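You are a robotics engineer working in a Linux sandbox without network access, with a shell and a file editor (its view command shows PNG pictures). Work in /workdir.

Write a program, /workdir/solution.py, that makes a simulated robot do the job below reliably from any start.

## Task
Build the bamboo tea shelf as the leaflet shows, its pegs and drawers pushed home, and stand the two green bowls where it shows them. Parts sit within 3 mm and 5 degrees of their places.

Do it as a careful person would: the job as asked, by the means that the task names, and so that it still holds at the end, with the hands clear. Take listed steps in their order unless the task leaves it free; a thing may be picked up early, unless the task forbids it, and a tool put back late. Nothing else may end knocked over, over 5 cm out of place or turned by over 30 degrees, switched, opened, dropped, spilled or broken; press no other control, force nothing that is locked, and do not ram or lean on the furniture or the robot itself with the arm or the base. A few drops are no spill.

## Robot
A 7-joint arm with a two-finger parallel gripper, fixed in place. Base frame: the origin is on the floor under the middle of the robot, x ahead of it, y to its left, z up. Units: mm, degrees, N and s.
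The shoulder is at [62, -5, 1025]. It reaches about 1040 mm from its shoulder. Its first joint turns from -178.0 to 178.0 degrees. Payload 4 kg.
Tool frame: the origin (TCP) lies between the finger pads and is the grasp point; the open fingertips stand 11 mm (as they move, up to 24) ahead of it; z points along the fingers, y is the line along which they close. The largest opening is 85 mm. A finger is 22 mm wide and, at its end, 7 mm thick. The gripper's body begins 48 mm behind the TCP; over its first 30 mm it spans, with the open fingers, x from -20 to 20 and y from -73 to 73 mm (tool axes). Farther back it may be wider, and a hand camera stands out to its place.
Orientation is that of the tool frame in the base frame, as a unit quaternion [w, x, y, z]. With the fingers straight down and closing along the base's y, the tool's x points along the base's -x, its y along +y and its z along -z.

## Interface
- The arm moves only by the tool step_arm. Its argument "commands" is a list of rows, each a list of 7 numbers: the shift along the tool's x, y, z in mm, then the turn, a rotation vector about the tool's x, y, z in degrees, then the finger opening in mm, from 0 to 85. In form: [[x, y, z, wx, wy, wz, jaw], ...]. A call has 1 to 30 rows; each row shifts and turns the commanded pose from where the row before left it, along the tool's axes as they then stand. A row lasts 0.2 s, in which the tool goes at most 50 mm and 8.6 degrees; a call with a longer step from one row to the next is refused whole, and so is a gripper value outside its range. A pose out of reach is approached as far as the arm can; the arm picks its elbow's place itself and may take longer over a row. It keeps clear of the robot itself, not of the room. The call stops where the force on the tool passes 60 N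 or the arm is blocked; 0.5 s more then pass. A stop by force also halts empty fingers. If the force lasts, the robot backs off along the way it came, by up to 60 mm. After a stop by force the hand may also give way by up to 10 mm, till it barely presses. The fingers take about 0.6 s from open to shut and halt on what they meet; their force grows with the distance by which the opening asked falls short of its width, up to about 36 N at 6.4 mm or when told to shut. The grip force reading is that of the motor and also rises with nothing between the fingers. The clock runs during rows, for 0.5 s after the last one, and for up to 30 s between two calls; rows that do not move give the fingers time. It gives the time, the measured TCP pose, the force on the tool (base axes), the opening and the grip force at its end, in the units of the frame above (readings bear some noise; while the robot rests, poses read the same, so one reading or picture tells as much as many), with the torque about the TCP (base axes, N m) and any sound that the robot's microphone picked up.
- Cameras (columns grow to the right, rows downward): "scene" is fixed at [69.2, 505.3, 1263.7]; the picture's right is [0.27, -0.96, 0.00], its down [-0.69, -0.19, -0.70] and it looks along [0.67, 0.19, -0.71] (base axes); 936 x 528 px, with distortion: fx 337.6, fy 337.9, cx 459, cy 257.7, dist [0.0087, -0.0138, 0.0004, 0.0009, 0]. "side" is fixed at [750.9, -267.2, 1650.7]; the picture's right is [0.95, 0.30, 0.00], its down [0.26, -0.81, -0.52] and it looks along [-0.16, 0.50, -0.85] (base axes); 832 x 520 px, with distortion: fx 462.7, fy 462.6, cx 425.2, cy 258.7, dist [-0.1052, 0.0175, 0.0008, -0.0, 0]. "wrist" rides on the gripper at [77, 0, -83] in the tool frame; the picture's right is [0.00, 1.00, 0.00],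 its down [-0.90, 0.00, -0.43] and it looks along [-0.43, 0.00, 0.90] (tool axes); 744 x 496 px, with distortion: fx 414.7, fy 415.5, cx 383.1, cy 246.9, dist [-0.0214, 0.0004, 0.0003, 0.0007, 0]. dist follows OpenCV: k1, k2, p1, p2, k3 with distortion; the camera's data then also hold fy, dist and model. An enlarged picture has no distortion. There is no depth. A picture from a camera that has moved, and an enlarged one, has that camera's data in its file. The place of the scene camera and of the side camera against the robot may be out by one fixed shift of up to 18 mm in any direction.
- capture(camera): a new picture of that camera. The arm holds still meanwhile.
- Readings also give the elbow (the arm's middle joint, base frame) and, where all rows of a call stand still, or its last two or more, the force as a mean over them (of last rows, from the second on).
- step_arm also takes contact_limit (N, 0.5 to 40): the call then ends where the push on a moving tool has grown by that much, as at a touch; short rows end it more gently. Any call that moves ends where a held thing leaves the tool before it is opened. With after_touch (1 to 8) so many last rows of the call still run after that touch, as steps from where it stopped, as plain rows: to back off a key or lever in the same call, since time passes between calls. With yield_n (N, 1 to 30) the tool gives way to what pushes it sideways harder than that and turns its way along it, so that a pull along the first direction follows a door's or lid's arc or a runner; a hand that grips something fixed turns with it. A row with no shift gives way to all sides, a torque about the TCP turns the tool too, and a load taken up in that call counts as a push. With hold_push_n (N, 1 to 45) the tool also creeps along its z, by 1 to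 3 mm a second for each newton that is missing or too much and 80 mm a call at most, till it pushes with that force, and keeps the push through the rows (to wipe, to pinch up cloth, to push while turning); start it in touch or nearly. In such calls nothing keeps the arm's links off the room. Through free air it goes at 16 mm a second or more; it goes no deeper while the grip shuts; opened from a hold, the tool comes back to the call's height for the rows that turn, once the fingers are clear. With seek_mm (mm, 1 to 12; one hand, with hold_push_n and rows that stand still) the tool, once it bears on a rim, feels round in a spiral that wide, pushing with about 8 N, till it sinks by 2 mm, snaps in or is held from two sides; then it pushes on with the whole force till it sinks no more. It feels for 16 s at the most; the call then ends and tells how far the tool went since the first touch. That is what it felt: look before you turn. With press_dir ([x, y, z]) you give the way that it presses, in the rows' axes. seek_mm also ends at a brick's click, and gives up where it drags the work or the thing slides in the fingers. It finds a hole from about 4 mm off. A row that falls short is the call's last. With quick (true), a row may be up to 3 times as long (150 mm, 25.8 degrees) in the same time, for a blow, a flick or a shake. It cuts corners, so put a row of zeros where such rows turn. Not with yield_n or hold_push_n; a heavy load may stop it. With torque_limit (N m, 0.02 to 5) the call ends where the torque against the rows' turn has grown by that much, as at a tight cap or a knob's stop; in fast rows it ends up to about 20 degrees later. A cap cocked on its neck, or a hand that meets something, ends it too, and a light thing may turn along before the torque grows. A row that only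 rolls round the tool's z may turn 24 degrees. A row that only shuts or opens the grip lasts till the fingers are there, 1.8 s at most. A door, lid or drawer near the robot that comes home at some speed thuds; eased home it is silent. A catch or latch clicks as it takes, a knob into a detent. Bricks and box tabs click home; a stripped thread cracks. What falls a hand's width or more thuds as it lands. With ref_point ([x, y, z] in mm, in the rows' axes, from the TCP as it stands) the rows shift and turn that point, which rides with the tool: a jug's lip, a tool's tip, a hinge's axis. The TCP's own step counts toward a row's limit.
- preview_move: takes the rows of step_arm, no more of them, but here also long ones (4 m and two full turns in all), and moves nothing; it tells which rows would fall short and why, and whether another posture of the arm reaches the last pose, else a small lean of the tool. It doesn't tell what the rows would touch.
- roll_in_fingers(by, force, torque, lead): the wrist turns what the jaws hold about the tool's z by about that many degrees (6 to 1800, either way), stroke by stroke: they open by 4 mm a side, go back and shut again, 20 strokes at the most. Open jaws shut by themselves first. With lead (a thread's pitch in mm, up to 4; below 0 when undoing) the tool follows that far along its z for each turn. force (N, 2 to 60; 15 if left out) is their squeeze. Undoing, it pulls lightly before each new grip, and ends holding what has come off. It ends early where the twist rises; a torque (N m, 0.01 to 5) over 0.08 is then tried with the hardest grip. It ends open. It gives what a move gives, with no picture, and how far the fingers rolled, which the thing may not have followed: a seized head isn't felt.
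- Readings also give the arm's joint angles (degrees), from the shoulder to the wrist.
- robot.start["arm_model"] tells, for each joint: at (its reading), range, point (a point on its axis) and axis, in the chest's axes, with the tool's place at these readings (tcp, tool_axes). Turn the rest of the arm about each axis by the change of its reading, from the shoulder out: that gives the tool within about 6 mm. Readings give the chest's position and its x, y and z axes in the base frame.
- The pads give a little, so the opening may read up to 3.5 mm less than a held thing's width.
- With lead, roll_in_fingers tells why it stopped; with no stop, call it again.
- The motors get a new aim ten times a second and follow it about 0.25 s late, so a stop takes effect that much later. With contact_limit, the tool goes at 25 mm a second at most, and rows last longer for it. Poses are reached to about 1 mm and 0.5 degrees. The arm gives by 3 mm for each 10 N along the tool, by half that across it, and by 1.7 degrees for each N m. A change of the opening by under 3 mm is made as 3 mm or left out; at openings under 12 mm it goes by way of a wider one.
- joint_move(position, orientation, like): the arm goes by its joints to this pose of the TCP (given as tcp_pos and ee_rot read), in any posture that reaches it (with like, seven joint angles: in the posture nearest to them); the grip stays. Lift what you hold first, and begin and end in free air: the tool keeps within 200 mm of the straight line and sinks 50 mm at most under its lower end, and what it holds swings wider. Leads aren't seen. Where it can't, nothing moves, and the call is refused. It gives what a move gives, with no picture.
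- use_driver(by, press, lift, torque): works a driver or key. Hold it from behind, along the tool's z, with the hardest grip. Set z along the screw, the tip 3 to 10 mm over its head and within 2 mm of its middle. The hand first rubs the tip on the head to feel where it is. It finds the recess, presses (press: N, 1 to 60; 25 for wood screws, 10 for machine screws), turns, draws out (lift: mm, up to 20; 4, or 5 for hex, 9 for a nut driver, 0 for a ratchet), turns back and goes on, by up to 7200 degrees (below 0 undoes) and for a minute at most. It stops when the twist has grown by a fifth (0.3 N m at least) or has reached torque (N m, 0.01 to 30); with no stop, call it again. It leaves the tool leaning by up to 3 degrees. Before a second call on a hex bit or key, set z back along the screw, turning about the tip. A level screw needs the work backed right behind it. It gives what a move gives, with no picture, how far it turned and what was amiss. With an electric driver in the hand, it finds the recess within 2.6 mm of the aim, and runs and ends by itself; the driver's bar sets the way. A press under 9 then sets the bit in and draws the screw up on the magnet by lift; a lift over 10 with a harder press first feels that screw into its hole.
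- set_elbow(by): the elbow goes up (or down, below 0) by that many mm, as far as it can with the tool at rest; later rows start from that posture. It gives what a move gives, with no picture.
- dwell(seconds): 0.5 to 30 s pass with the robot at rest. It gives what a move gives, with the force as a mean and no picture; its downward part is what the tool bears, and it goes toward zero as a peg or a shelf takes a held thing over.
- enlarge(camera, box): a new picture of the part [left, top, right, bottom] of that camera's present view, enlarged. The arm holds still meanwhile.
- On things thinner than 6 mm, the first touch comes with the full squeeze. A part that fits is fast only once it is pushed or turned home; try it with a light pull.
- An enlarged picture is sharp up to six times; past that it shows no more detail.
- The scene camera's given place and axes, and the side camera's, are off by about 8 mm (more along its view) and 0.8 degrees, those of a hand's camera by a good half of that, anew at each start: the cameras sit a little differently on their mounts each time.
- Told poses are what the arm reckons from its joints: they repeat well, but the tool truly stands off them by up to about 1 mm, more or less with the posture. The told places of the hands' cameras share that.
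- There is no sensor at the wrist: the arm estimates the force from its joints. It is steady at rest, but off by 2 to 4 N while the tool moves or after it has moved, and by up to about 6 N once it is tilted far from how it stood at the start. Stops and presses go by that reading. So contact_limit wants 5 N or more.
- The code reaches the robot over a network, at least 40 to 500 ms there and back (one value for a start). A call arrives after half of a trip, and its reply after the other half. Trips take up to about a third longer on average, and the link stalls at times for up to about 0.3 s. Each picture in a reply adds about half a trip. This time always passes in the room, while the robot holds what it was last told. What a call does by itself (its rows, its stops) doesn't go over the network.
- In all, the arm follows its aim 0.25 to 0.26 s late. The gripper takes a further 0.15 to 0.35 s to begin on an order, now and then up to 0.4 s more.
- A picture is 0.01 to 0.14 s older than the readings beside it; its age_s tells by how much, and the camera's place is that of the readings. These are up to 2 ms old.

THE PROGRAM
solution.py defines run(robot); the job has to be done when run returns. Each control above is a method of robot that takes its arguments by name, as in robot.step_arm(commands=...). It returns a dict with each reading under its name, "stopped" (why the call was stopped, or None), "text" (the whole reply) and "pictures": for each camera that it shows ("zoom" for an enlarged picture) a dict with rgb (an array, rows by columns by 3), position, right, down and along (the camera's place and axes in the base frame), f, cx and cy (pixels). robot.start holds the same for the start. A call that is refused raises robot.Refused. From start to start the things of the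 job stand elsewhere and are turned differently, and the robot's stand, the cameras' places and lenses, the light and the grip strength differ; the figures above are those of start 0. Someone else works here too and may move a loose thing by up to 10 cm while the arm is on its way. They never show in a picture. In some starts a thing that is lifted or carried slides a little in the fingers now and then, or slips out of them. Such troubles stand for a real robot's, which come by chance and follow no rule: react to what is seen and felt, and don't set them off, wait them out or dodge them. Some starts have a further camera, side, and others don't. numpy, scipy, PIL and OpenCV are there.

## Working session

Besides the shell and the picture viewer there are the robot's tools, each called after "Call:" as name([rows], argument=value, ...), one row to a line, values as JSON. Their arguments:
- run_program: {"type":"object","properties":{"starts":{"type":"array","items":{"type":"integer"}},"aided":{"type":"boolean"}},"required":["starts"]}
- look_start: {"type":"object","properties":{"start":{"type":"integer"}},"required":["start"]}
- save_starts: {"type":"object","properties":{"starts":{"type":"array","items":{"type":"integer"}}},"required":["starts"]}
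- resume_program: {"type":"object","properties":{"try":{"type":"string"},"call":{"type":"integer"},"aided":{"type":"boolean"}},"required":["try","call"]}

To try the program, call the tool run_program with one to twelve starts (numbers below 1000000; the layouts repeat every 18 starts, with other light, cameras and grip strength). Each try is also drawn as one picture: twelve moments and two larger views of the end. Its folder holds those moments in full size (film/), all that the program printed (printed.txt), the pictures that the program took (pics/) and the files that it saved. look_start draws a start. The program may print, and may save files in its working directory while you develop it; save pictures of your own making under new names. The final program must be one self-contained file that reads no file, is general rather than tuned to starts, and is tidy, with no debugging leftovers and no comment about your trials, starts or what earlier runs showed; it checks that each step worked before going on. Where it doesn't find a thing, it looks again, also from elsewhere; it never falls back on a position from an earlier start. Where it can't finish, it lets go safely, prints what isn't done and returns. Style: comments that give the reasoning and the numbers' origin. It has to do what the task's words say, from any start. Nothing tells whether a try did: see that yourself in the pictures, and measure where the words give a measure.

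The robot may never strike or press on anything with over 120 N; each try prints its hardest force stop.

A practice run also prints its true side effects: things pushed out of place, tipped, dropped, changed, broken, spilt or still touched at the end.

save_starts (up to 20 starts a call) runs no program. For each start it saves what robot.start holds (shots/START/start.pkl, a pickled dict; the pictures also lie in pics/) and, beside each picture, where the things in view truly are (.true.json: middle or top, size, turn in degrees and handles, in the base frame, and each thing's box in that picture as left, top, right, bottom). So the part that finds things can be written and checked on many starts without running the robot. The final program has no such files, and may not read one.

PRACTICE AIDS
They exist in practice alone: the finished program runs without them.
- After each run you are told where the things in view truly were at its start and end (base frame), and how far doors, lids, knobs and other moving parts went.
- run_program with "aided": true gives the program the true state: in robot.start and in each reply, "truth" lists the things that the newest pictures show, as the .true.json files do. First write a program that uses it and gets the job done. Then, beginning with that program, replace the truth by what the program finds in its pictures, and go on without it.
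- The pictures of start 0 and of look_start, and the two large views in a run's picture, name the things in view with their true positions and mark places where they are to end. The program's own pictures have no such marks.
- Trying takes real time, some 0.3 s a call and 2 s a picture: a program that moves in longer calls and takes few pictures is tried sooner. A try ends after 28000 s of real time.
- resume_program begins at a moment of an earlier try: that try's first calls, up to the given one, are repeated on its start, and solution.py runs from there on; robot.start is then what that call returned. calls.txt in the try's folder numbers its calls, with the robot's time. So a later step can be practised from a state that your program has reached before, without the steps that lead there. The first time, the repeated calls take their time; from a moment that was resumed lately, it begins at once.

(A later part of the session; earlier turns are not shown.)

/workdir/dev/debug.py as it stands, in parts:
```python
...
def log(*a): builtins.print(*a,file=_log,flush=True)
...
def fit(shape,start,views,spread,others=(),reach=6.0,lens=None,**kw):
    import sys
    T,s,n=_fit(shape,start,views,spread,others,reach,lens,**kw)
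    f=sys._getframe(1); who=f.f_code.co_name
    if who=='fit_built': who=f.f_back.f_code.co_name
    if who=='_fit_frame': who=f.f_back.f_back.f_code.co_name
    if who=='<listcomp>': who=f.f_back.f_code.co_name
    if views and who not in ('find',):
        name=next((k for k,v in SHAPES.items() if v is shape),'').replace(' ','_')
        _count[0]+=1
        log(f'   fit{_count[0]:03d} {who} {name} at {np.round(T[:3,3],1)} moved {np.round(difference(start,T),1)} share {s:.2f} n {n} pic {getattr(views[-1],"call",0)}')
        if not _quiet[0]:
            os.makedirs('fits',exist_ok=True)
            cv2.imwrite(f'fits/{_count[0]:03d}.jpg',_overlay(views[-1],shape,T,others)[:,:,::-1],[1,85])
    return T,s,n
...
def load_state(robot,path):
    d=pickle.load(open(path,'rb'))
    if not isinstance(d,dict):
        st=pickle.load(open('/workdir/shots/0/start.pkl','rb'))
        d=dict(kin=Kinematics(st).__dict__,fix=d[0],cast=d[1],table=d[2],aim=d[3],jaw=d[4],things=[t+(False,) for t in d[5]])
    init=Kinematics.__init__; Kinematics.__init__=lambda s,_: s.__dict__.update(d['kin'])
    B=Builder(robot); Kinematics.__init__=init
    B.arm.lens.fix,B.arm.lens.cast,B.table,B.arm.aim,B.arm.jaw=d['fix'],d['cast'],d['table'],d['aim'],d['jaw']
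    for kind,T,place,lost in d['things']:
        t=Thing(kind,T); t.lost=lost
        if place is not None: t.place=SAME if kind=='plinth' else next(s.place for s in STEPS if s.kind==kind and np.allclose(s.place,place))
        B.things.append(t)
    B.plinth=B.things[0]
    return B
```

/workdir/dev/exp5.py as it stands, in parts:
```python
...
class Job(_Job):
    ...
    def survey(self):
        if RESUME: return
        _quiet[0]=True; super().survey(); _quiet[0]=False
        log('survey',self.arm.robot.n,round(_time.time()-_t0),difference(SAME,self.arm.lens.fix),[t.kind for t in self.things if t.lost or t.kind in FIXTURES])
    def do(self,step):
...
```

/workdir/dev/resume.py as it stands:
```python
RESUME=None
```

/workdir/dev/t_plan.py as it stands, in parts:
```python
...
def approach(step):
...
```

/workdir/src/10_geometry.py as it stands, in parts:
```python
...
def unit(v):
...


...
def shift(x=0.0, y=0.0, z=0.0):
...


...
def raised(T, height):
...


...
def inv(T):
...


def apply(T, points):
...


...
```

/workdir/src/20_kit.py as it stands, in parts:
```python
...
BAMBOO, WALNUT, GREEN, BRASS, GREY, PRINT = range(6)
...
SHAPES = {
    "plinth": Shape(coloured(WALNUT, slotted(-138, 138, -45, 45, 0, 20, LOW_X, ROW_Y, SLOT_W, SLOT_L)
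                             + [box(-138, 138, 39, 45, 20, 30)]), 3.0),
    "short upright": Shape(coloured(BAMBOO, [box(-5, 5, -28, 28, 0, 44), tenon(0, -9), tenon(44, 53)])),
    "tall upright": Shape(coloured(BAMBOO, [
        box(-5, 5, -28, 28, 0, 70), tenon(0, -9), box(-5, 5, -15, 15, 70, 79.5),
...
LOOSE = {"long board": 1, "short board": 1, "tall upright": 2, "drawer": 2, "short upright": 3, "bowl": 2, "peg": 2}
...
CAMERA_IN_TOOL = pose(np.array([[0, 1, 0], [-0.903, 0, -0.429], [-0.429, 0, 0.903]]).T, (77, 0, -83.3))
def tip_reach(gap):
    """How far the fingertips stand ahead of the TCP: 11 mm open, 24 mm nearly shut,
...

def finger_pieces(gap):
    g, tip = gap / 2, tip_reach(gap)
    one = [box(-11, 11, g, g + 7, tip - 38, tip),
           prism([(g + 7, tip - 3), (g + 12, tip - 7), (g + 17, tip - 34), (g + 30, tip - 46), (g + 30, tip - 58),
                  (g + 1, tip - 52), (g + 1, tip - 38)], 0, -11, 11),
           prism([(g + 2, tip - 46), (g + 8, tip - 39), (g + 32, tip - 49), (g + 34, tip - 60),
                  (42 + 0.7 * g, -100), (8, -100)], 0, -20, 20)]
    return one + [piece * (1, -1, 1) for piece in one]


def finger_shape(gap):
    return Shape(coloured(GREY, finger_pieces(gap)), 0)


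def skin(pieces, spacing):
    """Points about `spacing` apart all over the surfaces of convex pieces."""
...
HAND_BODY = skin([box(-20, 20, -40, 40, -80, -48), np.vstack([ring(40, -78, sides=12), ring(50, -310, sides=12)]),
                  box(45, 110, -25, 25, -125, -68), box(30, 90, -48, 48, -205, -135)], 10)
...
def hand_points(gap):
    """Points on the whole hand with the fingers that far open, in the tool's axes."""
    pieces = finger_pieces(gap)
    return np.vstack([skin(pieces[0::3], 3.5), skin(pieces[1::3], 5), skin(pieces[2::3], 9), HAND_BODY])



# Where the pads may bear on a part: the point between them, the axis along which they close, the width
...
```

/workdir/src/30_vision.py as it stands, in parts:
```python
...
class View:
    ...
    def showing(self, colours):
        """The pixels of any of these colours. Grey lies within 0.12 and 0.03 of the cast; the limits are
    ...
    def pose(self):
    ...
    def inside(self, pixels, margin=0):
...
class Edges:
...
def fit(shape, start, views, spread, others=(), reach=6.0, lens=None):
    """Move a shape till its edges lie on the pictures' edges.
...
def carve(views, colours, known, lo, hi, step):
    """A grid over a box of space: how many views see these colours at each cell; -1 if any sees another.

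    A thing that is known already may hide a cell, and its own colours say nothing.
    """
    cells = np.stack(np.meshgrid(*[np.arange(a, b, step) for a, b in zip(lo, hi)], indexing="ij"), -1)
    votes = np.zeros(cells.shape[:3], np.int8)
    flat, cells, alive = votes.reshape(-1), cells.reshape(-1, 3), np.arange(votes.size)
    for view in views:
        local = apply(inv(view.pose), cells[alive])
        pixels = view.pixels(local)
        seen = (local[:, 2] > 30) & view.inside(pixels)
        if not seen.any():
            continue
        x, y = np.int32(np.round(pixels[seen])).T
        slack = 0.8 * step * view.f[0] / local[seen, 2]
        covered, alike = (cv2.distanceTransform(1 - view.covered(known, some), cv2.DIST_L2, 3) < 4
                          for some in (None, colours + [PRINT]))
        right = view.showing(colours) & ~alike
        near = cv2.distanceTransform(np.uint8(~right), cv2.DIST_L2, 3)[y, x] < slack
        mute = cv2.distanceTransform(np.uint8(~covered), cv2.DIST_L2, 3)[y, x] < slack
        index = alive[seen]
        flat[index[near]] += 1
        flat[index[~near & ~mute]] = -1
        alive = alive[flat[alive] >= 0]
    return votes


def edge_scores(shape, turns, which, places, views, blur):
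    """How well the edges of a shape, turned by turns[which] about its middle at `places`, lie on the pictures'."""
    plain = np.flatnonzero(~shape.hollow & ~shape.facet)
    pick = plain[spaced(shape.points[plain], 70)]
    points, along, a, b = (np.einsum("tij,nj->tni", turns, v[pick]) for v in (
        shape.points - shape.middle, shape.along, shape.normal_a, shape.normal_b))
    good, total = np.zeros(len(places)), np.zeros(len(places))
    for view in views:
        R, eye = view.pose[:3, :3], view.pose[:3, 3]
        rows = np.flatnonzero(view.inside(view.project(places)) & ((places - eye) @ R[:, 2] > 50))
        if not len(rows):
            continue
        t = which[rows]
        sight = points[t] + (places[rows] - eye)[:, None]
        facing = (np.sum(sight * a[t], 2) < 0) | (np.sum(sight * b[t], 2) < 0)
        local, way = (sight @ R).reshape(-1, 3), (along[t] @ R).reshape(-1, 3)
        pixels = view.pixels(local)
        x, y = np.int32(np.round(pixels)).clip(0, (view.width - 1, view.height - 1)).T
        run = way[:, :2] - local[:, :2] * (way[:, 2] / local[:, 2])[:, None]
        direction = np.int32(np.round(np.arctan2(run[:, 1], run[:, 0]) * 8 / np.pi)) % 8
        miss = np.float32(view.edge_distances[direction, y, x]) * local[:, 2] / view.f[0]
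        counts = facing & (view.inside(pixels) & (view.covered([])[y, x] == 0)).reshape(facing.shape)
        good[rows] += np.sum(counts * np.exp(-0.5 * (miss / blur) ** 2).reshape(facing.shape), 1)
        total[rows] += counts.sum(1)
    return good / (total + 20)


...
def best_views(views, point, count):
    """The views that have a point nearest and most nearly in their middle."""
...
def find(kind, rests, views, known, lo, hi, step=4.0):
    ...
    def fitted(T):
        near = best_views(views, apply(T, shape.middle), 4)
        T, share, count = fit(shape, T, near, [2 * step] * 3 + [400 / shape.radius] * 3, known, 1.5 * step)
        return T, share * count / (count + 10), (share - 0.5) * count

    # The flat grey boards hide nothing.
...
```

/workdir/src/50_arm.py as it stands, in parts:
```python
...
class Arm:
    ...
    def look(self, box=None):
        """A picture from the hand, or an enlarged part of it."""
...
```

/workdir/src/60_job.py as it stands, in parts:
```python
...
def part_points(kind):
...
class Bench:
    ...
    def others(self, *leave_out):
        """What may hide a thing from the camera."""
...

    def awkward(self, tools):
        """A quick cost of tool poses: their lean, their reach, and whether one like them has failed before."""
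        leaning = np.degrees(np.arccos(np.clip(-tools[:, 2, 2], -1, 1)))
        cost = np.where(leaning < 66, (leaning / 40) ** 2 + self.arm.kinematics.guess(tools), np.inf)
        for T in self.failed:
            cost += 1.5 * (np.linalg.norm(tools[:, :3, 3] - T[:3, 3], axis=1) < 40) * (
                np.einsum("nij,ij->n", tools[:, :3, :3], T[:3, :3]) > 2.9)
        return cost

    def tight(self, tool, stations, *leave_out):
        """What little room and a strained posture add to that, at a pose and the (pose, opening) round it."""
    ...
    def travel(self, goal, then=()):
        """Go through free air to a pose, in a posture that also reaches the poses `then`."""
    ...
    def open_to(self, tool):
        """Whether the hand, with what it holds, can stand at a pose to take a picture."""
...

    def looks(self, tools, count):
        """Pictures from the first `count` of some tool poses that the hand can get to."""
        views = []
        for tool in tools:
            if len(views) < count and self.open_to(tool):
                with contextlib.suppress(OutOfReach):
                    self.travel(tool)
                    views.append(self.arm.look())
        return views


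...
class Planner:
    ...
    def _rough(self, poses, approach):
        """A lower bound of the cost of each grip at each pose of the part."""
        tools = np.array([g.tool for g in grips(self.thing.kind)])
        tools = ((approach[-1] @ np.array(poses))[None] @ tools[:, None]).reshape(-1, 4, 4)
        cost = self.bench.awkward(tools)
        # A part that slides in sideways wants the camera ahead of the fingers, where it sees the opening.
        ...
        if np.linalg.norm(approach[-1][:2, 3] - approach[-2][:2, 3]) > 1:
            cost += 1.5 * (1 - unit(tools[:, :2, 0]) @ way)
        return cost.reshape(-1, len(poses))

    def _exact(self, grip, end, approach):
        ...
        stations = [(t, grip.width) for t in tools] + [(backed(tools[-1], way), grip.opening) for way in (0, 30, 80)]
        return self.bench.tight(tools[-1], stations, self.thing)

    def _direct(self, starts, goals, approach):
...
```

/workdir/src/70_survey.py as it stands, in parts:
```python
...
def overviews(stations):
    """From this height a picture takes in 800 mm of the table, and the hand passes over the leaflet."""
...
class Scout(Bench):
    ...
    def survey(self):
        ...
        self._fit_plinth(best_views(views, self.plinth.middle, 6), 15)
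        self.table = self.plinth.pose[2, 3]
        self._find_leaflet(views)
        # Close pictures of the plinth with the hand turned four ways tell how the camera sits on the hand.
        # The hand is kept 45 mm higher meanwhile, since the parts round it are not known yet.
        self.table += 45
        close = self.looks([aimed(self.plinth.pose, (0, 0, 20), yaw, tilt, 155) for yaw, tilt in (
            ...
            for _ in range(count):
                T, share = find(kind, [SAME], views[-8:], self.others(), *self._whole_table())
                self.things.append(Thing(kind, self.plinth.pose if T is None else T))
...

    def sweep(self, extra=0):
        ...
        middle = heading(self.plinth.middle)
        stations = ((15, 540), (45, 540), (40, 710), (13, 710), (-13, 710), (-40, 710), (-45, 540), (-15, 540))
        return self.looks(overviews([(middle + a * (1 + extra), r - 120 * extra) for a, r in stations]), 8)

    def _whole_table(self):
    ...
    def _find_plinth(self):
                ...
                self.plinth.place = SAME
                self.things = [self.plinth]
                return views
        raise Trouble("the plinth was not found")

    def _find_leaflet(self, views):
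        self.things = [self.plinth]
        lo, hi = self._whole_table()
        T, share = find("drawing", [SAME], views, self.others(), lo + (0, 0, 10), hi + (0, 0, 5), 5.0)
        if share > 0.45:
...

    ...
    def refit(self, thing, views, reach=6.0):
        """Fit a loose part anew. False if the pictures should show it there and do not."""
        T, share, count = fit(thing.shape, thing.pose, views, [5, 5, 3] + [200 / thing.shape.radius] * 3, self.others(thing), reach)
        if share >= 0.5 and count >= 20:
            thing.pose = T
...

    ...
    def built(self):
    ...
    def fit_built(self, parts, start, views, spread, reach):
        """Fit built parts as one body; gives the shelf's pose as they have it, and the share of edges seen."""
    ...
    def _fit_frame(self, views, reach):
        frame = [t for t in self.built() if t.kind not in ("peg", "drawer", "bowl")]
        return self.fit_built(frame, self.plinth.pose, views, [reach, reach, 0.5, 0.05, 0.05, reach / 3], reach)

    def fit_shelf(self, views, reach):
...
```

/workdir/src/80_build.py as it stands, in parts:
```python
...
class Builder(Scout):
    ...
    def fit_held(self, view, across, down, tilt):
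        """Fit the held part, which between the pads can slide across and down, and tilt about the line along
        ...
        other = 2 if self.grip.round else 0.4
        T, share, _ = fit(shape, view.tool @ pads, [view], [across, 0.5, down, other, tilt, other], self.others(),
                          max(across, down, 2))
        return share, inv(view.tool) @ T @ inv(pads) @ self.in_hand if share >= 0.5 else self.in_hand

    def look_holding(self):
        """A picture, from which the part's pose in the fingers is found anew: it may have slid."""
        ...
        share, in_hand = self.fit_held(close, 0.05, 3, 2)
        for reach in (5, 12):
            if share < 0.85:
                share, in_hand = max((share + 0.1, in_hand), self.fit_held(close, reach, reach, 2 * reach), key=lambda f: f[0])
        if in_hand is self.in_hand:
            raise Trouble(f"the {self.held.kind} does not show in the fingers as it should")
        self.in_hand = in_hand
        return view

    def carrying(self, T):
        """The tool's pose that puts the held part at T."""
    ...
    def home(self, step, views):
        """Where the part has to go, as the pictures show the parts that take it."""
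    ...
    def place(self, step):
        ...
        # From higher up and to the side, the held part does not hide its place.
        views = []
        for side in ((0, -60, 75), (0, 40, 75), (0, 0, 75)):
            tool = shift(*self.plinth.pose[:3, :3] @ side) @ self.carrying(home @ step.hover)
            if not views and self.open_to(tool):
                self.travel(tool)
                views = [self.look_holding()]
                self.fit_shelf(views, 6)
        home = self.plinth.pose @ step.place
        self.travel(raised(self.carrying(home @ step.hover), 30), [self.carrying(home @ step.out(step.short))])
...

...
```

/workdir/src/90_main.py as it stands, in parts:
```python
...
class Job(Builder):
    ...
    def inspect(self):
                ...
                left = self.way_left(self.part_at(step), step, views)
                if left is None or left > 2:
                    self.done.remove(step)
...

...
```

View /tmp/m.png

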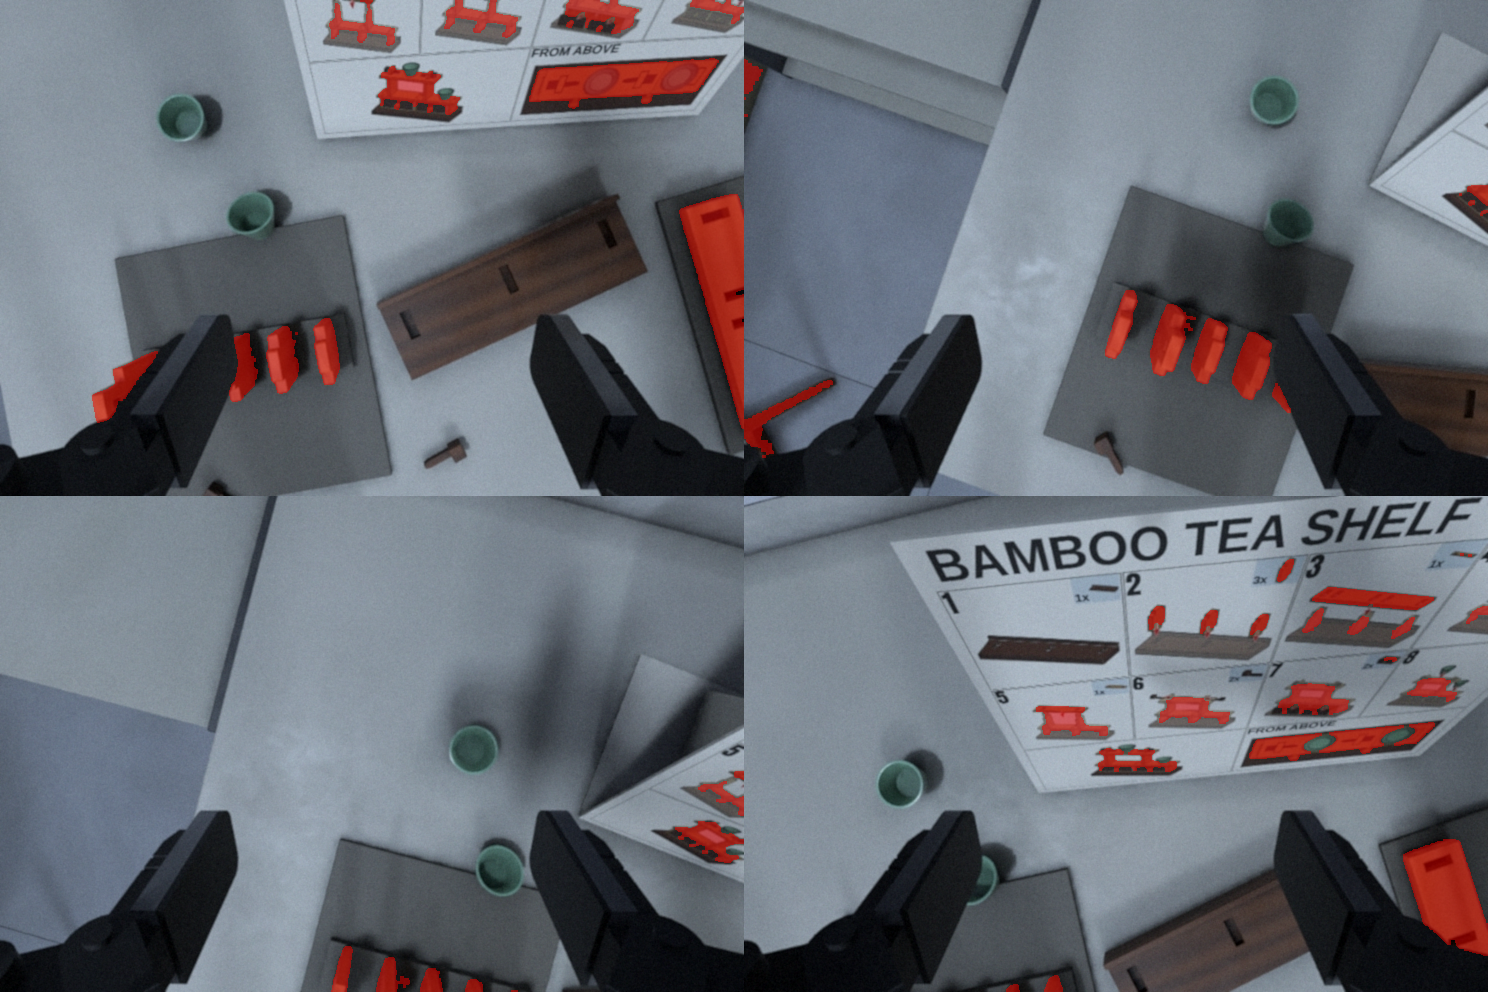

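```bash
cd /workdir && python3 - <<'EOF'
def sub(path, a, b):
    s=open(path).read(); assert s.count(a)==1, (path,a,s.count(a)); open(path,'w').write(s.replace(a,b))
K='src/20_kit.py'; V='src/30_vision.py'; S='src/70_survey.py'; M='src/90_main.py'; B='src/80_build.py'; J='src/60_job.py'
sub(K,'''    g, tip = gap / 2, tip_reach(gap)
''','''    """Each finger's pad, its carrier, and its linkage. The linkage's outer joint swings on a 32 mm link, so the
    hand, 146 mm wide there when open, is still 126 mm wide when shut."""
    g, tip = gap / 2, tip_reach(gap)
    swing = np.radians(33.7) - np.arcsin((g - 5.4) / 57.15)
    y, z = 30.6 + 31.7 * np.cos(swing), -83.5 + 31.7 * np.sin(swing)
''')
sub(K,'''(g + 32, tip - 49), (g + 34, tip - 60),
                  (42 + 0.7 * g, -100), (8, -100)], 0, -20, 20)]''','''(g + 32, tip - 49), (y + 9, z + 4), (y + 9, z - 6),
                  (38, -100), (8, -100)], 0, -20, 20)]''')
sub(K,'''np.vstack([skin(pieces[0::3], 3.5), skin(pieces[1::3], 5), skin(pieces[2::3], 9), HAND_BODY])


''','''np.vstack([skin(pieces[0::3], 3.5), skin(pieces[1::3], 5), skin(pieces[2::3], 9), HAND_BODY])

''')

s=open(V).read()
a=s.index('    cells = np.stack(np.meshgrid('); b=s.index('def edge_scores')
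s=s[:a]+'''    def distances(mask):
        return cv2.distanceTransform(np.uint8(~mask), cv2.DIST_L2, 3)

    maps = []
    for view in views:
        covered, alike = (distances(view.covered(known, some) > 0) < 4 for some in (None, colours + [PRINT]))
        maps.append((view, distances(view.showing(colours) & ~alike), distances(covered)))

    def vote(cells, size):
        votes, alive = np.zeros(len(cells), np.int8), np.arange(len(cells))
        for view, to_colour, to_covered in maps:
            local = apply(inv(view.pose), cells[alive])
            pixels = view.pixels(local)
            seen = (local[:, 2] > 30) & view.inside(pixels)
            x, y = np.int32(np.round(pixels[seen])).T
            slack = 0.8 * size * view.f[0] / local[seen, 2]
            near, mute = to_colour[y, x] < slack, to_covered[y, x] < slack
            votes[alive[seen][near]] += 1
            votes[alive[seen][~near & ~mute]] = -1
            alive = alive[votes[alive] >= 0]
        return votes

    # Blocks of 3 x 3 x 3 cells are tried first; only those that show the colours are looked into.
    size = np.int32(np.ceil((hi - lo) / (3 * step)))
    blocks = vote(lo + step * (3 * np.indices(size).reshape(3, -1).T + 1), 3 * step).reshape(size)
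    votes = blocks.repeat(3, 0).repeat(3, 1).repeat(3, 2)
    cells = np.argwhere(votes > 0)
    for first in range(0, len(cells), 200000):
        some = cells[first:first + 200000]
        votes[tuple(some.T)] = vote(lo + step * some, step)
    return votes


'''+s[b:]
open(V,'w').write(s)
sub(V,'''        return T, share * count / (count + 10), (share - 0.5) * count
''','''        if kind in LOOSE and apply(T, shape.corners)[:, 2].min() < lo[2] - 5:
            share = 0.0
        return T, share * count / (count + 10), (share - 0.5) * count
''')
sub(S,'''        stations = ((15, 540), (45, 540), (40, 710), (13, 710), (-13, 710), (-40, 710), (-45, 540), (-15, 540))
        return self.looks(overviews([(middle + a * (1 + extra), r - 120 * extra) for a, r in stations]), 8)
''','''        stations = ((15, 420), (48, 420), (47, 560), (38, 700), (13, 700), (-13, 700), (-38, 700), (-47, 560), (-48, 420), (-15, 420))
        return self.looks(overviews([(middle + a * (1 + extra), r - 60 * extra) for a, r in stations]), len(stations))
''')
sub(S,'views[-8:], self.others()','views[-14:], self.others()')
sub(S,'''        self.table = self.plinth.pose[2, 3]
        self._find_leaflet(views)
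        for kind''','''        self.table = self.plinth.pose[2, 3]
        for leaflet in self.things[1:]:
            near = best_views(views, leaflet.pose[:3, 3], 4)
            leaflet.pose = fit(SHAPES["drawing"], leaflet.pose, near, [5, 5, 5, 1, 1, 2], self.others(leaflet))[0]
        for kind''')
sub(S,'''        self.things = [self.plinth]
        lo, hi = self._whole_table()
''','''        lo, hi = self._whole_table()
''')
sub(S,'''        T, share, count = fit(thing.shape, thing.pose, views, [5, 5, 3] + [200 / thing.shape.radius] * 3, self.others(thing), reach)
''','''        def fitted(height):
            return fit(thing.shape, raised(thing.pose, height), views, spread, self.others(thing), reach)

        spread = [5, 5, 3] + [200 / thing.shape.radius] * 3
        T, share, count = fitted(0)
        if share < 0.7 and count >= 20:
            # From above, a wrong height still fits half the edges.
            T, share, count = max([(T, share, count)] + [f for f in map(fitted, (-16, -8, 8, 16)) if f[1] > share + 0.15],
                                  key=lambda f: f[1])
''')
sub(S,'''        return self.fit_built(frame, self.plinth.pose, views, [reach, reach, 0.5, 0.05, 0.05, reach / 3], reach)
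''','''        T, share = self.fit_built(frame, self.plinth.pose, views, [0.7, 0.7, 0.5, 0.05, 0.05, 0.2], 2)
        if share < 0.8 and reach > 2:
            # A few edges fit in many ways, so the shelf counts as moved only if that fits clearly better.
            moved = self.fit_built(frame, self.plinth.pose, views, [reach, reach, 0.5, 0.05, 0.05, reach / 3], reach)
            if moved[1] > share + 0.12:
                return moved
        return T, share
''')
sub(B,'''        T, share, _ = fit(shape, view.tool @ pads, [view], [across, 0.5, down, other, tilt, other], self.others(),
                          max(across, down, 2))
''','''        T, share, count = fit(shape, view.tool @ pads, [view], [across, 0.5, down, other, tilt, other], self.others(),
                              max(across, down, 2))
        if count < 15:
            # The shelf hides it, so the picture says nothing either way.
            return 0.5, self.in_hand
''')
sub(B,'''        for reach in (5, 12):
            if share < 0.85:
                share, in_hand = max((share + 0.1, in_hand), self.fit_held(close, reach, reach, 2 * reach), key=lambda f: f[0])
        if in_hand is self.in_hand:
''','''        for reach in (5, 12):
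            if share < 0.85:
                slid = self.fit_held(close, reach, reach, 2 * reach)
                if slid[0] > share + 0.1:
                    share, in_hand = slid
        if share < 0.5:
''')
sub(J,'cost += 1.5 * (1 - unit(tools[:, :2, 0]) @ way)','cost += 2.5 * (1 - unit(tools[:, :2, 0]) @ way)')
sub(J,'''        return self.bench.tight(tools[-1], stations, self.thing)
''','''        cost = self.bench.tight(tools[-1], stations, self.thing)
        if np.isfinite(cost):
            # The camera should see the part there.
            points, eye = apply(approach[-1] @ end, part_points(self.thing.kind)[::7]), (tools[-1] @ CAMERA_IN_TOOL)[:3, 3]
            hidden = [shape.blocks(apply(inv(T), points), apply(inv(T), eye)) for shape, T, _ in self.bench.others(self.thing)]
            cost += 2 * (np.any(hidden, 0).mean() > 0.85)
        return cost
''')
sub(M,'if left is None or left > 2:','if left is None or left > 1.6:')
s=open('dev/debug.py').read()
s=s.replace("who not in ('find',)","who not in ('find',) and f.f_back.f_code.co_name not in ('find','<listcomp>')")
s+='''
def _mem():
    import resource; return resource.getrusage(resource.RUSAGE_SELF).ru_maxrss//1024
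'''
open('dev/debug.py','w').write(s)
sub('dev/exp5.py',"log('survey',self.arm.robot.n,","log('survey',self.arm.robot.n,'MB',_mem(),")
EOF
sed -i 's/^for s in/import resource\nfor s in/; $ a\    print("MB",resource.getrusage(resource.RUSAGE_SELF).ru_maxrss//1024)' dev/t_find.py
timeout 280 python3 dev/t_find.py 0 17 & timeout 560 python3 dev/t_plan.py > /tmp/plan.txt; wait; cut -c1-210 /tmp/plan.txt
```

```text
0 [-0.6  -2.69  2.69 -0.23 -0.13 -0.34] 0.98 2.5
  long boar 0.94 1.2mm/0/t0(0) 3s;  short boa 0.82 1.8mm/0/t1(0) 2s;  tall upri 0.89 1.7mm/0/t0(0) 1s;  tall upri 0.92 1.1mm/0/t0(0) 1s;  drawer 0.87 2.0mm/0/t0(0) 1s;  drawer 0.79 1.6mm/0/t9(10) 1s;  short upr 0.86 0.9mm/0/t0(0) 1s;  short upr 0.84 1.8mm/1/t1(0) 1s;  short upr 0.83 1.3mm/1/t0(0) 1s;  bowl 0.75 1.0mm/0/t2(0) 1s;  bowl 0.67 1.1mm/0/t2(0) 1s;  peg 0.89 2.2mm/0/t1(0) 1s;  peg 0.87 1.7mm/0/t1(0) 1s;
MB 544
17 [ 7.78  0.03  2.18 -0.24 -1.14 -0.04] 0.85 2.0
  long boar 0.95 1.0mm/0/t0(0) 3s;  short boa 0.89 1.1mm/0/t0(0) 1s;  tall upri 0.85 1.2mm/0/t0(0) 1s;  tall upri 0.94 0.9mm/0/t0(0) 1s;  drawer 0.87 1.4mm/0/t9(10) 1s;  drawer 0.84 0.4mm/0/t5(5) 1s;  short upr 0.88 0.6mm/0/t1(0) 1s;  short upr 0.83 0.2mm/0/t1(0) 1s;  short upr 0.79 0.8mm/0/t1(0) 1s;  bowl 0.87 1.3mm/0/t2(0) 1s;  bowl 0.77 0.8mm/0/t1(0) 1s;  peg 0.88 0.9mm/0/t0(0) 1s;  peg 0.87 0.8mm/0/t1(0) 1s;
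MB 554
start 0 ['mat', 'rack', 'leaflet']
   drawer c2.2 w14 at[0, -51, 38] lean30/30 cam[-0.0, 0.9, 0.5] 1s
   drawer c3.0 w4 at[50, 1, 50] lean30/30 cam[0.0, -0.9, 0.5] -> c0.4 w4 at[50, -9, 48] lean0/0 cam[0.0, 1.0, -0.0] 1s
start 2 ['rack', 'leaflet', 'mat']
   drawer c5.9 w14 at[0, -42, 38] lean0/0 cam[0.0, -1.0, 0.0] 12s
   drawer c3.0 w14 at[0, -48, 40] lean20/20 cam[-0.0, 0.9, 0.3] -> c0.4 w4 at[50, -9, 48] lean0/0 cam[0.0, 1.0, -0.0] 1s
start 4 ['mat', 'leaflet', 'rack']
   peg c2.4 w16 at[-8, 0, 29] lean10/10 cam[1.0, 0.0, -0.2] 1s
   drawer c3.5 w14 at[0, -51, 38] lean30/30 cam[-0.0, 0.9, 0.5] 3s
   drawer c1.9 w4 at[50, -6, 53] lean10/10 cam[0.0, -1.0, 0.2] -> c0.4 w4 at[50, -9, 48] lean0/0 cam[0.0, 1.0, -0.0] 1s
start 6 ['rack', 'mat', 'leaflet']
   drawer c1.8 w14 at[0, -51, 38] lean30/30 cam[-0.0, 0.9, 0.5] 1s
   drawer c2.0 w14 at[0, -51, 38] lean30/30 cam[-0.0, 0.9, 0.5] 0s
start 7 ['mat', 'rack', 'leaflet']
   drawer c4.6 w4 at[-50, -6, 53] lean10/10 cam[0.0, -1.0, 0.2] -> c3.0 w14 at[0, -51, 38] lean30/30 cam[-0.0, 0.9, 0.5] 9s
   drawer c5.4 w4 at[50, 1, 50] lean30/30 cam[0.0, 0.9, -0.5] -> c0.4 w4 at[50, -9, 48] lean0/0 cam[0.0, 1.0, -0.0] 1s
start 8 ['mat', 'rack', 'leaflet']
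   drawer c2.9 w56 at[-23, 0, 35] lean10/10 cam[1.0, -0.0, 0.2] -> c1.9 w14 at[0, -51, 38] lean30/30 cam[-0.0, 0.9, 0.5] 8s
   drawer c2.3 w5 at[-35, -26, 46] lean30/30 cam[0.9, -0.0, 0.5] -> c0.4 w4 at[50, -9, 48] lean0/0 cam[0.0, 1.0, -0.0] 2s
start 13 ['rack', 'leaflet', 'mat']
   drawer c4.8 w4 at[50, -6, 53] lean10/10 cam[0.0, -1.0, 0.2] -> c3.2 w14 at[0, -51, 38] lean30/30 cam[-0.0, 0.9, 0.5] 6s
   drawer c3.4 w4 at[50, 1, 50] lean30/30 cam[0.0, 0.9, -0.5] -> c0.4 w4 at[50, -9, 48] lean0/0 cam[0.0, 1.0, -0.0] 1s
start 16 ['rack', 'leaflet', 'mat']
   peg c3.6 w16 at[-8, 0, 35] lean0/0 cam[-1.0, 0.0, -0.0] -> c0.3 w16 at[-12, 0, 26] lean0/0 cam[1.0, -0.0, 0.0] 3s
   drawer c6.5 w14 at[0, -42, 38] lean0/0 cam[0.0, -1.0, 0.0] 9s
   drawer c0.4 w4 at[50, -9, 48] lean0/0 cam[0.0, 1.0, -0.0] 0s
start 17 ['rack', 'mat', 'leaflet']
   drawer c2.7 w5 at[-28, -26, 48] lean0/0 cam[-1.0, 0.0, -0.0] -> c1.9 w14 at[0, -51, 38] lean30/30 cam[-0.0, 0.9, 0.5] 8s
   drawer c1.6 w5 at[33, -26, 47] lean20/20 cam[-0.9, 0.0, 0.3] -> c0.4 w4 at[50, -9, 48] lean0/0 cam[0.0, 1.0, -0.0] 0s
```

```bash
cd /workdir && python3 - <<'EOF'
def sub(path, a, b):
    s=open(path).read(); assert s.count(a)==1, (path,a,s.count(a)); open(path,'w').write(s.replace(a,b))
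K='src/20_kit.py'; V='src/30_vision.py'; S='src/70_survey.py'; M='src/90_main.py'; B='src/80_build.py'; J='src/60_job.py'
sub(K,'def finger_shape(gap):','@functools.lru_cache(64)\ndef finger_shape(gap):')
sub(J,'''        if np.isfinite(cost):
            # The camera should see the part there.
            points, eye = apply(approach[-1] @ end, part_points(self.thing.kind)[::7]), (tools[-1] @ CAMERA_IN_TOOL)[:3, 3]
            hidden = [shape.blocks(apply(inv(T), points), apply(inv(T), eye)) for shape, T, _ in self.bench.others(self.thing)]
            cost += 2 * (np.any(hidden, 0).mean() > 0.85)
        return cost
''','''        # The camera should see the part there.
        points = apply(approach[-1] @ end, part_points(self.thing.kind)[::7])
        return cost + 2 * (np.isfinite(cost) and self.bench.in_sight(tools[-1], grip.width, points, self.thing) < 0.05)
''')
sub(J,'''    def awkward(self, tools):''','''    def in_sight(self, tool, gap, points, *leave_out):
        """The share of some points that the hand's camera would see; it takes in 81 by 59 degrees."""
        camera = tool @ CAMERA_IN_TOOL
        local = apply(inv(camera), points)
        seen = (np.abs(local[:, :2]) < local[:, 2:] * (0.85, 0.57)).all(1)
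        hand = [(finger_shape(gap), tool, 0)] + ([(self.held.shape, tool @ self.in_hand, 0)] if self.held else [])
        for shape, T, _ in self.others(*leave_out) + hand:
            seen &= ~shape.blocks(apply(inv(T), points), apply(inv(T), camera[:3, 3]))
        return seen.mean()

    def awkward(self, tools):''')
sub(B,'''        views = []
        for side in ((0, -60, 75), (0, 40, 75), (0, 0, 75)):
            tool = shift(*self.plinth.pose[:3, :3] @ side) @ self.carrying(home @ step.hover)
            if not views and self.open_to(tool):
                self.travel(tool)
                views = [self.look_holding()]
                self.fit_shelf(views, 6)
        home''','''        base = np.vstack([apply(t.pose, t.shape.points) for t in self.built() if t.kind in step.base])
        base = base[np.argsort(np.linalg.norm(base - home[:3, 3], axis=1))[:400:2]]
        sides = ((0, -60, 75), (0, 40, 75), (0, 0, 75), (0, 110, 195))
        tools = [shift(*self.plinth.pose[:3, :3] @ side) @ self.carrying(home @ step.hover) for side in sides]
        views = self.looks(sorted(tools, key=lambda T: self.in_sight(T, arm.gap, base) < 0.08), 1, self.look_holding)
        if views:
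            self.fit_shelf(views, 6)
        home''')
sub(J,'def looks(self, tools, count):','def looks(self, tools, count, look=None):')
sub(J,'views.append(self.arm.look())','views.append((look or self.arm.look)())')
EOF
timeout 500 python3 dev/t_plan.py 2 13 | grep -E "start|drawer|bowl|peg" | cut -c1-170; dev/build.sh dev/debug.py dev/resume.py dev/exp5.py
```

```text
start 2 ['rack', 'leaflet', 'mat']
   peg c0.9 w16 at[-12, 0, 26] lean0/0 cam[1.0, -0.0, 0.0] 0s
   peg c1.6 w16 at[-19, 0, 28] lean20/20 cam[0.9, -0.0, 0.3] 0s
   drawer c5.9 w14 at[0, -42, 38] lean0/0 cam[0.0, -1.0, 0.0] 9s
   drawer c3.0 w14 at[0, -48, 40] lean20/20 cam[-0.0, 0.9, 0.3] -> c0.4 w4 at[50, -9, 48] lean0/0 cam[0.0, 1.0, -0.0] 1s
   bowl c-0.3 w50 at[0, 0, 39] lean0/0 cam[-1.0, 0.0, -0.0] 0s
   bowl c-0.3 w50 at[0, 0, 39] lean0/0 cam[-1.0, 0.0, -0.0] 0s
start 13 ['rack', 'leaflet', 'mat']
   peg c1.1 w16 at[-12, 0, 26] lean0/0 cam[1.0, -0.0, 0.0] 0s
   peg c0.8 w16 at[-16, 0, 29] lean10/10 cam[1.0, -0.0, 0.2] 0s
   drawer c4.8 w4 at[50, -6, 53] lean10/10 cam[0.0, -1.0, 0.2] -> c3.2 w14 at[0, -51, 38] lean30/30 cam[-0.0, 0.9, 0.5] 6s
   drawer c3.4 w4 at[50, 1, 50] lean30/30 cam[0.0, 0.9, -0.5] -> c0.4 w4 at[50, -9, 48] lean0/0 cam[0.0, 1.0, -0.0] 1s
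   bowl c-0.3 w50 at[0, 0, 39] lean0/0 cam[-1.0, 0.0, -0.0] 0s
   bowl c-0.3 w50 at[0, 0, 39] lean0/0 cam[-1.0, 0.0, -0.0] 0s
built
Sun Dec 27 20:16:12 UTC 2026
```

Call:
run_program(starts=[8,16,7,4])

```text
start 8: the program ran to its end; ended at 1631 s after 935 calls; force stops 0; side effects: none; picture: runs/020_start8/film.png
truly, at the start (base frame, mm): shelf plinth middle [516.0, 343.0, 745.0], turned -42.0 degrees; short upright middle [296.0, 536.0, 770.0], turned -45.0 degrees; short upright middle [328.0, 503.0, 770.0], turned -45.0 degrees; short upright middle [361.0, 471.0, 770.0], turned -45.0 degrees; tall upright middle [231.0, 601.0, 793.0], turned -45.0 degrees; tall upright middle [263.0, 568.0, 793.0], turned -45.0 degrees; long shelf board middle [679.0, 128.0, 751.0], turned 53.0 degrees; short shelf board middle [722.0, 39.0, 751.0], turned 53.0 degrees; locking peg middle [211.0, 477.0, 746.0], turned 138.0 degrees; small tea drawer middle [764.0, -51.0, 759.0], turned 61.0 degrees; locking peg middle [383.0, 321.0, 738.0], turned -73.0 degrees; small tea drawer middle [897.0, 103.0, 759.0], turned 26.0 degrees; celadon tea bowl middle [440.0, 739.0, 746.0], turned 58.0 degrees; celadon tea bowl middle [473.0, 667.0, 746.0], turned 125.0 degrees
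truly, at the end (base frame, mm): shelf plinth middle [516.0, 344.0, 745.0], turned -42.0 degrees; short upright middle [608.0, 274.0, 772.0], turned 138.0 degrees; short upright middle [438.0, 429.0, 772.0], turned 138.0 degrees; short upright middle [523.0, 351.0, 772.0], turned -42.0 degrees; tall upright middle [545.0, 331.0, 849.0], turned 138.0 degrees; tall upright middle [456.0, 412.0, 849.0], turned 138.0 degrees; long shelf board middle [523.0, 352.0, 799.0], turned -42.0 degrees; short shelf board middle [500.0, 372.0, 879.0], turned -42.0 degrees; locking peg middle [458.0, 410.0, 892.0], turned -42.0 degrees; small tea drawer middle [474.0, 385.0, 771.0], turned -42.0 degrees; locking peg middle [542.0, 334.0, 892.0], turned 138.0 degrees; small tea drawer middle [560.0, 306.0, 771.0], turned -42.0 degrees; celadon tea bowl middle [500.0, 373.0, 900.0], turned -13.0 degrees; celadon tea bowl middle [587.0, 292.0, 820.0], turned -156.0 degrees; shelf leaflet middle [743.0, 533.0, 863.0], turned -55.0 degrees
Trouble: the short upright, or something next to it, is not where it was.
Trouble: the arm did not get where it should: out of reach.
Trouble: the arm did not get where it should: out of reach.
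Trouble: the shelf does not show where it stood.
Trouble: the shelf does not show where it stood.
Trouble: the shelf does not show where it stood.
Trouble: the arm did not get where it should: out of reach.
Trouble: the peg is not at its place.
The tea shelf is built and the bowls stand on it.

start 16: the program ran to its end; ended at 1100 s after 618 calls; force stops 0; side effects: none; picture: runs/020_start16/film.png
truly, at the start (base frame, mm): shelf plinth middle [467.0, -57.0, 745.0], turned -89.0 degrees; short upright middle [438.0, 270.0, 770.0], turned -90.0 degrees; short upright middle [438.0, 224.0, 770.0], turned -90.0 degrees; short upright middle [438.0, 178.0, 770.0], turned -90.0 degrees; tall upright middle [438.0, 362.0, 793.0], turned -90.0 degrees; tall upright middle [438.0, 316.0, 793.0], turned -90.0 degrees; long shelf board middle [438.0, -260.0, 751.0], turned -2.0 degrees; short shelf board middle [391.0, -347.0, 751.0], turned -2.0 degrees; locking peg middle [287.0, 322.0, 746.0], turned 107.0 degrees; small tea drawer middle [393.0, -476.0, 759.0], turned 155.0 degrees; locking peg middle [288.0, 110.0, 738.0], turned -141.0 degrees; small tea drawer middle [565.0, -370.0, 759.0], turned -126.0 degrees; celadon tea bowl middle [583.0, 307.0, 751.0], turned 37.0 degrees; celadon tea bowl middle [635.0, 182.0, 746.0], turned 6.0 degrees; first shelf parts board middle [428.0, 270.0, 739.0], turned -90.0 degrees
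truly, at the end (base frame, mm): shelf plinth middle [467.0, -57.0, 745.0], turned -89.0 degrees; short upright middle [477.0, -57.0, 772.0], turned 92.0 degrees; short upright middle [474.0, 58.0, 772.0], turned -89.0 degrees; short upright middle [480.0, -172.0, 772.0], turned -88.0 degrees; tall upright middle [478.0, -87.0, 849.0], turned -89.0 degrees; tall upright middle [476.0, 33.0, 849.0], turned -89.0 degrees; long shelf board middle [477.0, -57.0, 799.0], turned -89.0 degrees; short shelf board middle [477.0, -27.0, 879.0], turned -89.0 degrees; locking peg middle [475.0, 31.0, 892.0], turned -89.0 degrees; small tea drawer middle [467.0, 0.0, 771.0], turned -89.0 degrees; locking peg middle [478.0, -84.0, 892.0], turned 91.0 degrees; small tea drawer middle [470.0, -115.0, 771.0], turned -89.0 degrees; celadon tea bowl middle [476.0, -26.0, 900.0], turned -30.0 degrees; celadon tea bowl middle [478.0, -145.0, 820.0], turned -33.0 degrees
The tea shelf is built and the bowls stand on it.

start 7: the program crashed; ended at 1769 s after 748 calls; force stops 0; side effects: none; picture: runs/020_start7/film.png
truly, at the start (base frame, mm): shelf plinth middle [510.0, -244.0, 745.0], turned -90.0 degrees; short upright middle [488.0, 70.0, 770.0], turned -90.0 degrees; short upright middle [488.0, 24.0, 770.0], turned -90.0 degrees; short upright middle [488.0, -22.0, 770.0], turned -90.0 degrees; tall upright middle [488.0, 162.0, 793.0], turned -90.0 degrees; tall upright middle [488.0, 116.0, 793.0], turned -90.0 degrees; long shelf board middle [437.0, -464.0, 751.0], turned 5.0 degrees; short shelf board middle [400.0, -555.0, 751.0], turned 5.0 degrees; locking peg middle [345.0, 121.0, 746.0], turned -104.0 degrees; small tea drawer middle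 [343.0, -680.0, 759.0], turned 1.0 degrees; locking peg middle [367.0, -106.0, 738.0], turned -169.0 degrees; small tea drawer middle [614.0, -632.0, 757.0], turned 78.0 degrees; celadon tea bowl middle [621.0, 91.0, 754.0], turned -96.0 degrees; celadon tea bowl middle [654.0, -18.0, 746.0], turned 32.0 degrees; second shelf parts board middle [446.0, -555.0, 738.0], turned -85.0 degrees
truly, at the end (base frame, mm): shelf plinth middle [510.0, -244.0, 745.0], turned -90.0 degrees; short upright middle [488.0, 70.0, 770.0], turned -90.0 degrees; short upright middle [488.0, 24.0, 770.0], turned -90.0 degrees; short upright middle [488.0, -22.0, 770.0], turned -90.0 degrees; tall upright middle [488.0, 162.0, 793.0], turned -90.0 degrees; tall upright middle [488.0, 116.0, 793.0], turned -90.0 degrees; long shelf board middle [437.0, -464.0, 751.0], turned 5.0 degrees; short shelf board middle [400.0, -555.0, 751.0], turned 5.0 degrees; locking peg middle [345.0, 121.0, 746.0], turned -104.0 degrees; small tea drawer middle [343.0, -680.0, 759.0], turned 1.0 degrees; locking peg middle [367.0, -106.0, 738.0], turned -169.0 degrees; small tea drawer middle [614.0, -632.0, 757.0], turned 78.0 degrees; celadon tea bowl middle [621.0, 91.0, 754.0], turned -96.0 degrees; celadon tea bowl middle [654.0, -18.0, 746.0], turned 32.0 degrees; second shelf parts board middle [446.0, -555.0, 738.0], turned -85.0 degrees
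Trouble: the short upright, or something next to it, is not where it was.
Trouble: the short upright, or something next to it, is not where it was.
Trouble: the short upright, or something next to it, is not where it was.
Trouble: the short upright, or something next to it, is not where it was.
Trouble: the short upright, or something next to it, is not where it was.
Traceback (most recent call last):
  File "solution.py", line 2105, in run
    try: _run(Spy(robot))
         ~~~~^^^^^^^^^^^^
  File "solution.py", line 1989, in run
    job.work()
    ~~~~~~~~^^
  File "solution.py", line 1951, in work
    self.inspect()
    ~~~~~~~~~~~~^^
  File "solution.py", line 2098, in inspect
    log('INSPECT',self.arm.robot.n); save_state(self,f'_i{self.arm.robot.n}'); super().inspect(); log('  after inspect: done',[STEPS.index(s) for s in self.done],'lost',[t.kind for t in self.things if t.lost])
                                                                               ~~~~~~~~~~~~~~~^^
  File "solution.py", line 1931, in inspect
    self.search_round(thing.middle)
    ~~~~~~~~~~~~~~~~~^^^^^^^^^^^^^^
  File "solution.py", line 2102, in search_round
    l=[t for t in self.things if t.lost]; super().search_round(point)
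                                          ~~~~~~~~~~~~~~~~~~~~^^^^^^^
  File "solution.py", line 1383, in search_round
    views = self.around(point)
  File "solution.py", line 1379, in around
    return self.looks([from_above(a, b, self.table + height) for height in (340, 440) for a, b, _ in spots], 4)
           ~~~~~~~~~~^^^^^^^^^^^^^^^^^^^^^^^^^^^^^^^^^^^^^^^^^^^^^^^^^^^^^^^^^^^^^^^^^^^^^^^^^^^^^^^^^^^^^^^^^^
  File "solution.py", line 1166, in looks
    self.travel(tool)
    ~~~~~~~~~~~^^^^^^
  File "solution.py", line 1143, in travel
    if not arm.reaches(*path, *then):
           ~~~~~~~~~~~^^^^^^^^^^^^^^
  File "solution.py", line 994, in reaches
    return not rows or "fall short" not in self.robot.preview_move(commands=rows[:30])["text"]
                                           ~~~~~~~~~~~~~~~~~~~~~~~^^^^^^^^^^^^^^^^^^^^
  File "solution.py", line 2027, in g
    if s.n>BUDGET or _time.time()-_t0>2400: raise SystemError('budget')
                                            ^^^^^^^^^^^^^^^^^^^^^^^^^^^
SystemError: budget

start 4: the program ran to its end; ended at 1058 s after 684 calls; force stops 0; side effects: none; picture: runs/020_start4/film.png
truly, at the start (base frame, mm): shelf plinth middle [462.0, -124.0, 745.0], turned -58.0 degrees; short upright middle [438.0, 170.0, 770.0], turned -90.0 degrees; short upright middle [438.0, 124.0, 770.0], turned -90.0 degrees; short upright middle [438.0, 78.0, 770.0], turned -90.0 degrees; tall upright middle [438.0, 262.0, 793.0], turned -90.0 degrees; tall upright middle [438.0, 216.0, 793.0], turned -90.0 degrees; long shelf board middle [392.0, -361.0, 751.0], turned 5.0 degrees; short shelf board middle [356.0, -452.0, 751.0], turned 5.0 degrees; locking peg middle [378.0, 182.0, 746.0], turned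 -112.0 degrees; small tea drawer middle [317.0, -555.0, 759.0], turned 108.0 degrees; locking peg middle [291.0, -22.0, 738.0], turned 122.0 degrees; small tea drawer middle [567.0, -538.0, 758.0], turned 71.0 degrees; celadon tea bowl middle [669.0, 246.0, 746.0], turned 33.0 degrees; celadon tea bowl middle [525.0, 81.0, 754.0], turned -105.0 degrees; second shelf parts board middle [401.0, -452.0, 738.0], turned -85.0 degrees
truly, at the end (base frame, mm): shelf plinth middle [462.0, -124.0, 745.0], turned -58.0 degrees; short upright middle [531.0, -216.0, 772.0], turned -58.0 degrees; short upright middle [470.0, -118.0, 772.0], turned 122.0 degrees; short upright middle [409.0, -21.0, 772.0], turned -58.0 degrees; tall upright middle [486.0, -143.0, 849.0], turned -58.0 degrees; tall upright middle [423.0, -42.0, 849.0], turned 122.0 degrees; long shelf board middle [470.0, -118.0, 799.0], turned -58.0 degrees; short shelf board middle [454.0, -93.0, 879.0], turned 122.0 degrees; locking peg middle [484.0, -140.0, 892.0], turned 122.0 degrees; small tea drawer middle [432.0, -73.0, 771.0], turned -58.0 degrees; locking peg middle [424.0, -43.0, 892.0], turned -58.0 degrees; small tea drawer middle [494.0, -171.0, 771.0], turned -58.0 degrees; celadon tea bowl middle [453.0, -93.0, 900.0], turned -97.0 degrees; celadon tea bowl middle [517.0, -193.0, 820.0], turned -80.0 degrees; shelf leaflet middle [762.0, -59.0, 863.0], turned -80.0 degrees
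Trouble: the shelf does not show where it stood.
Trouble: the fingers did not close on the drawer.
Trouble: the drawer, or something next to it, is not where it was.
The tea shelf is built and the bowls stand on it.
```

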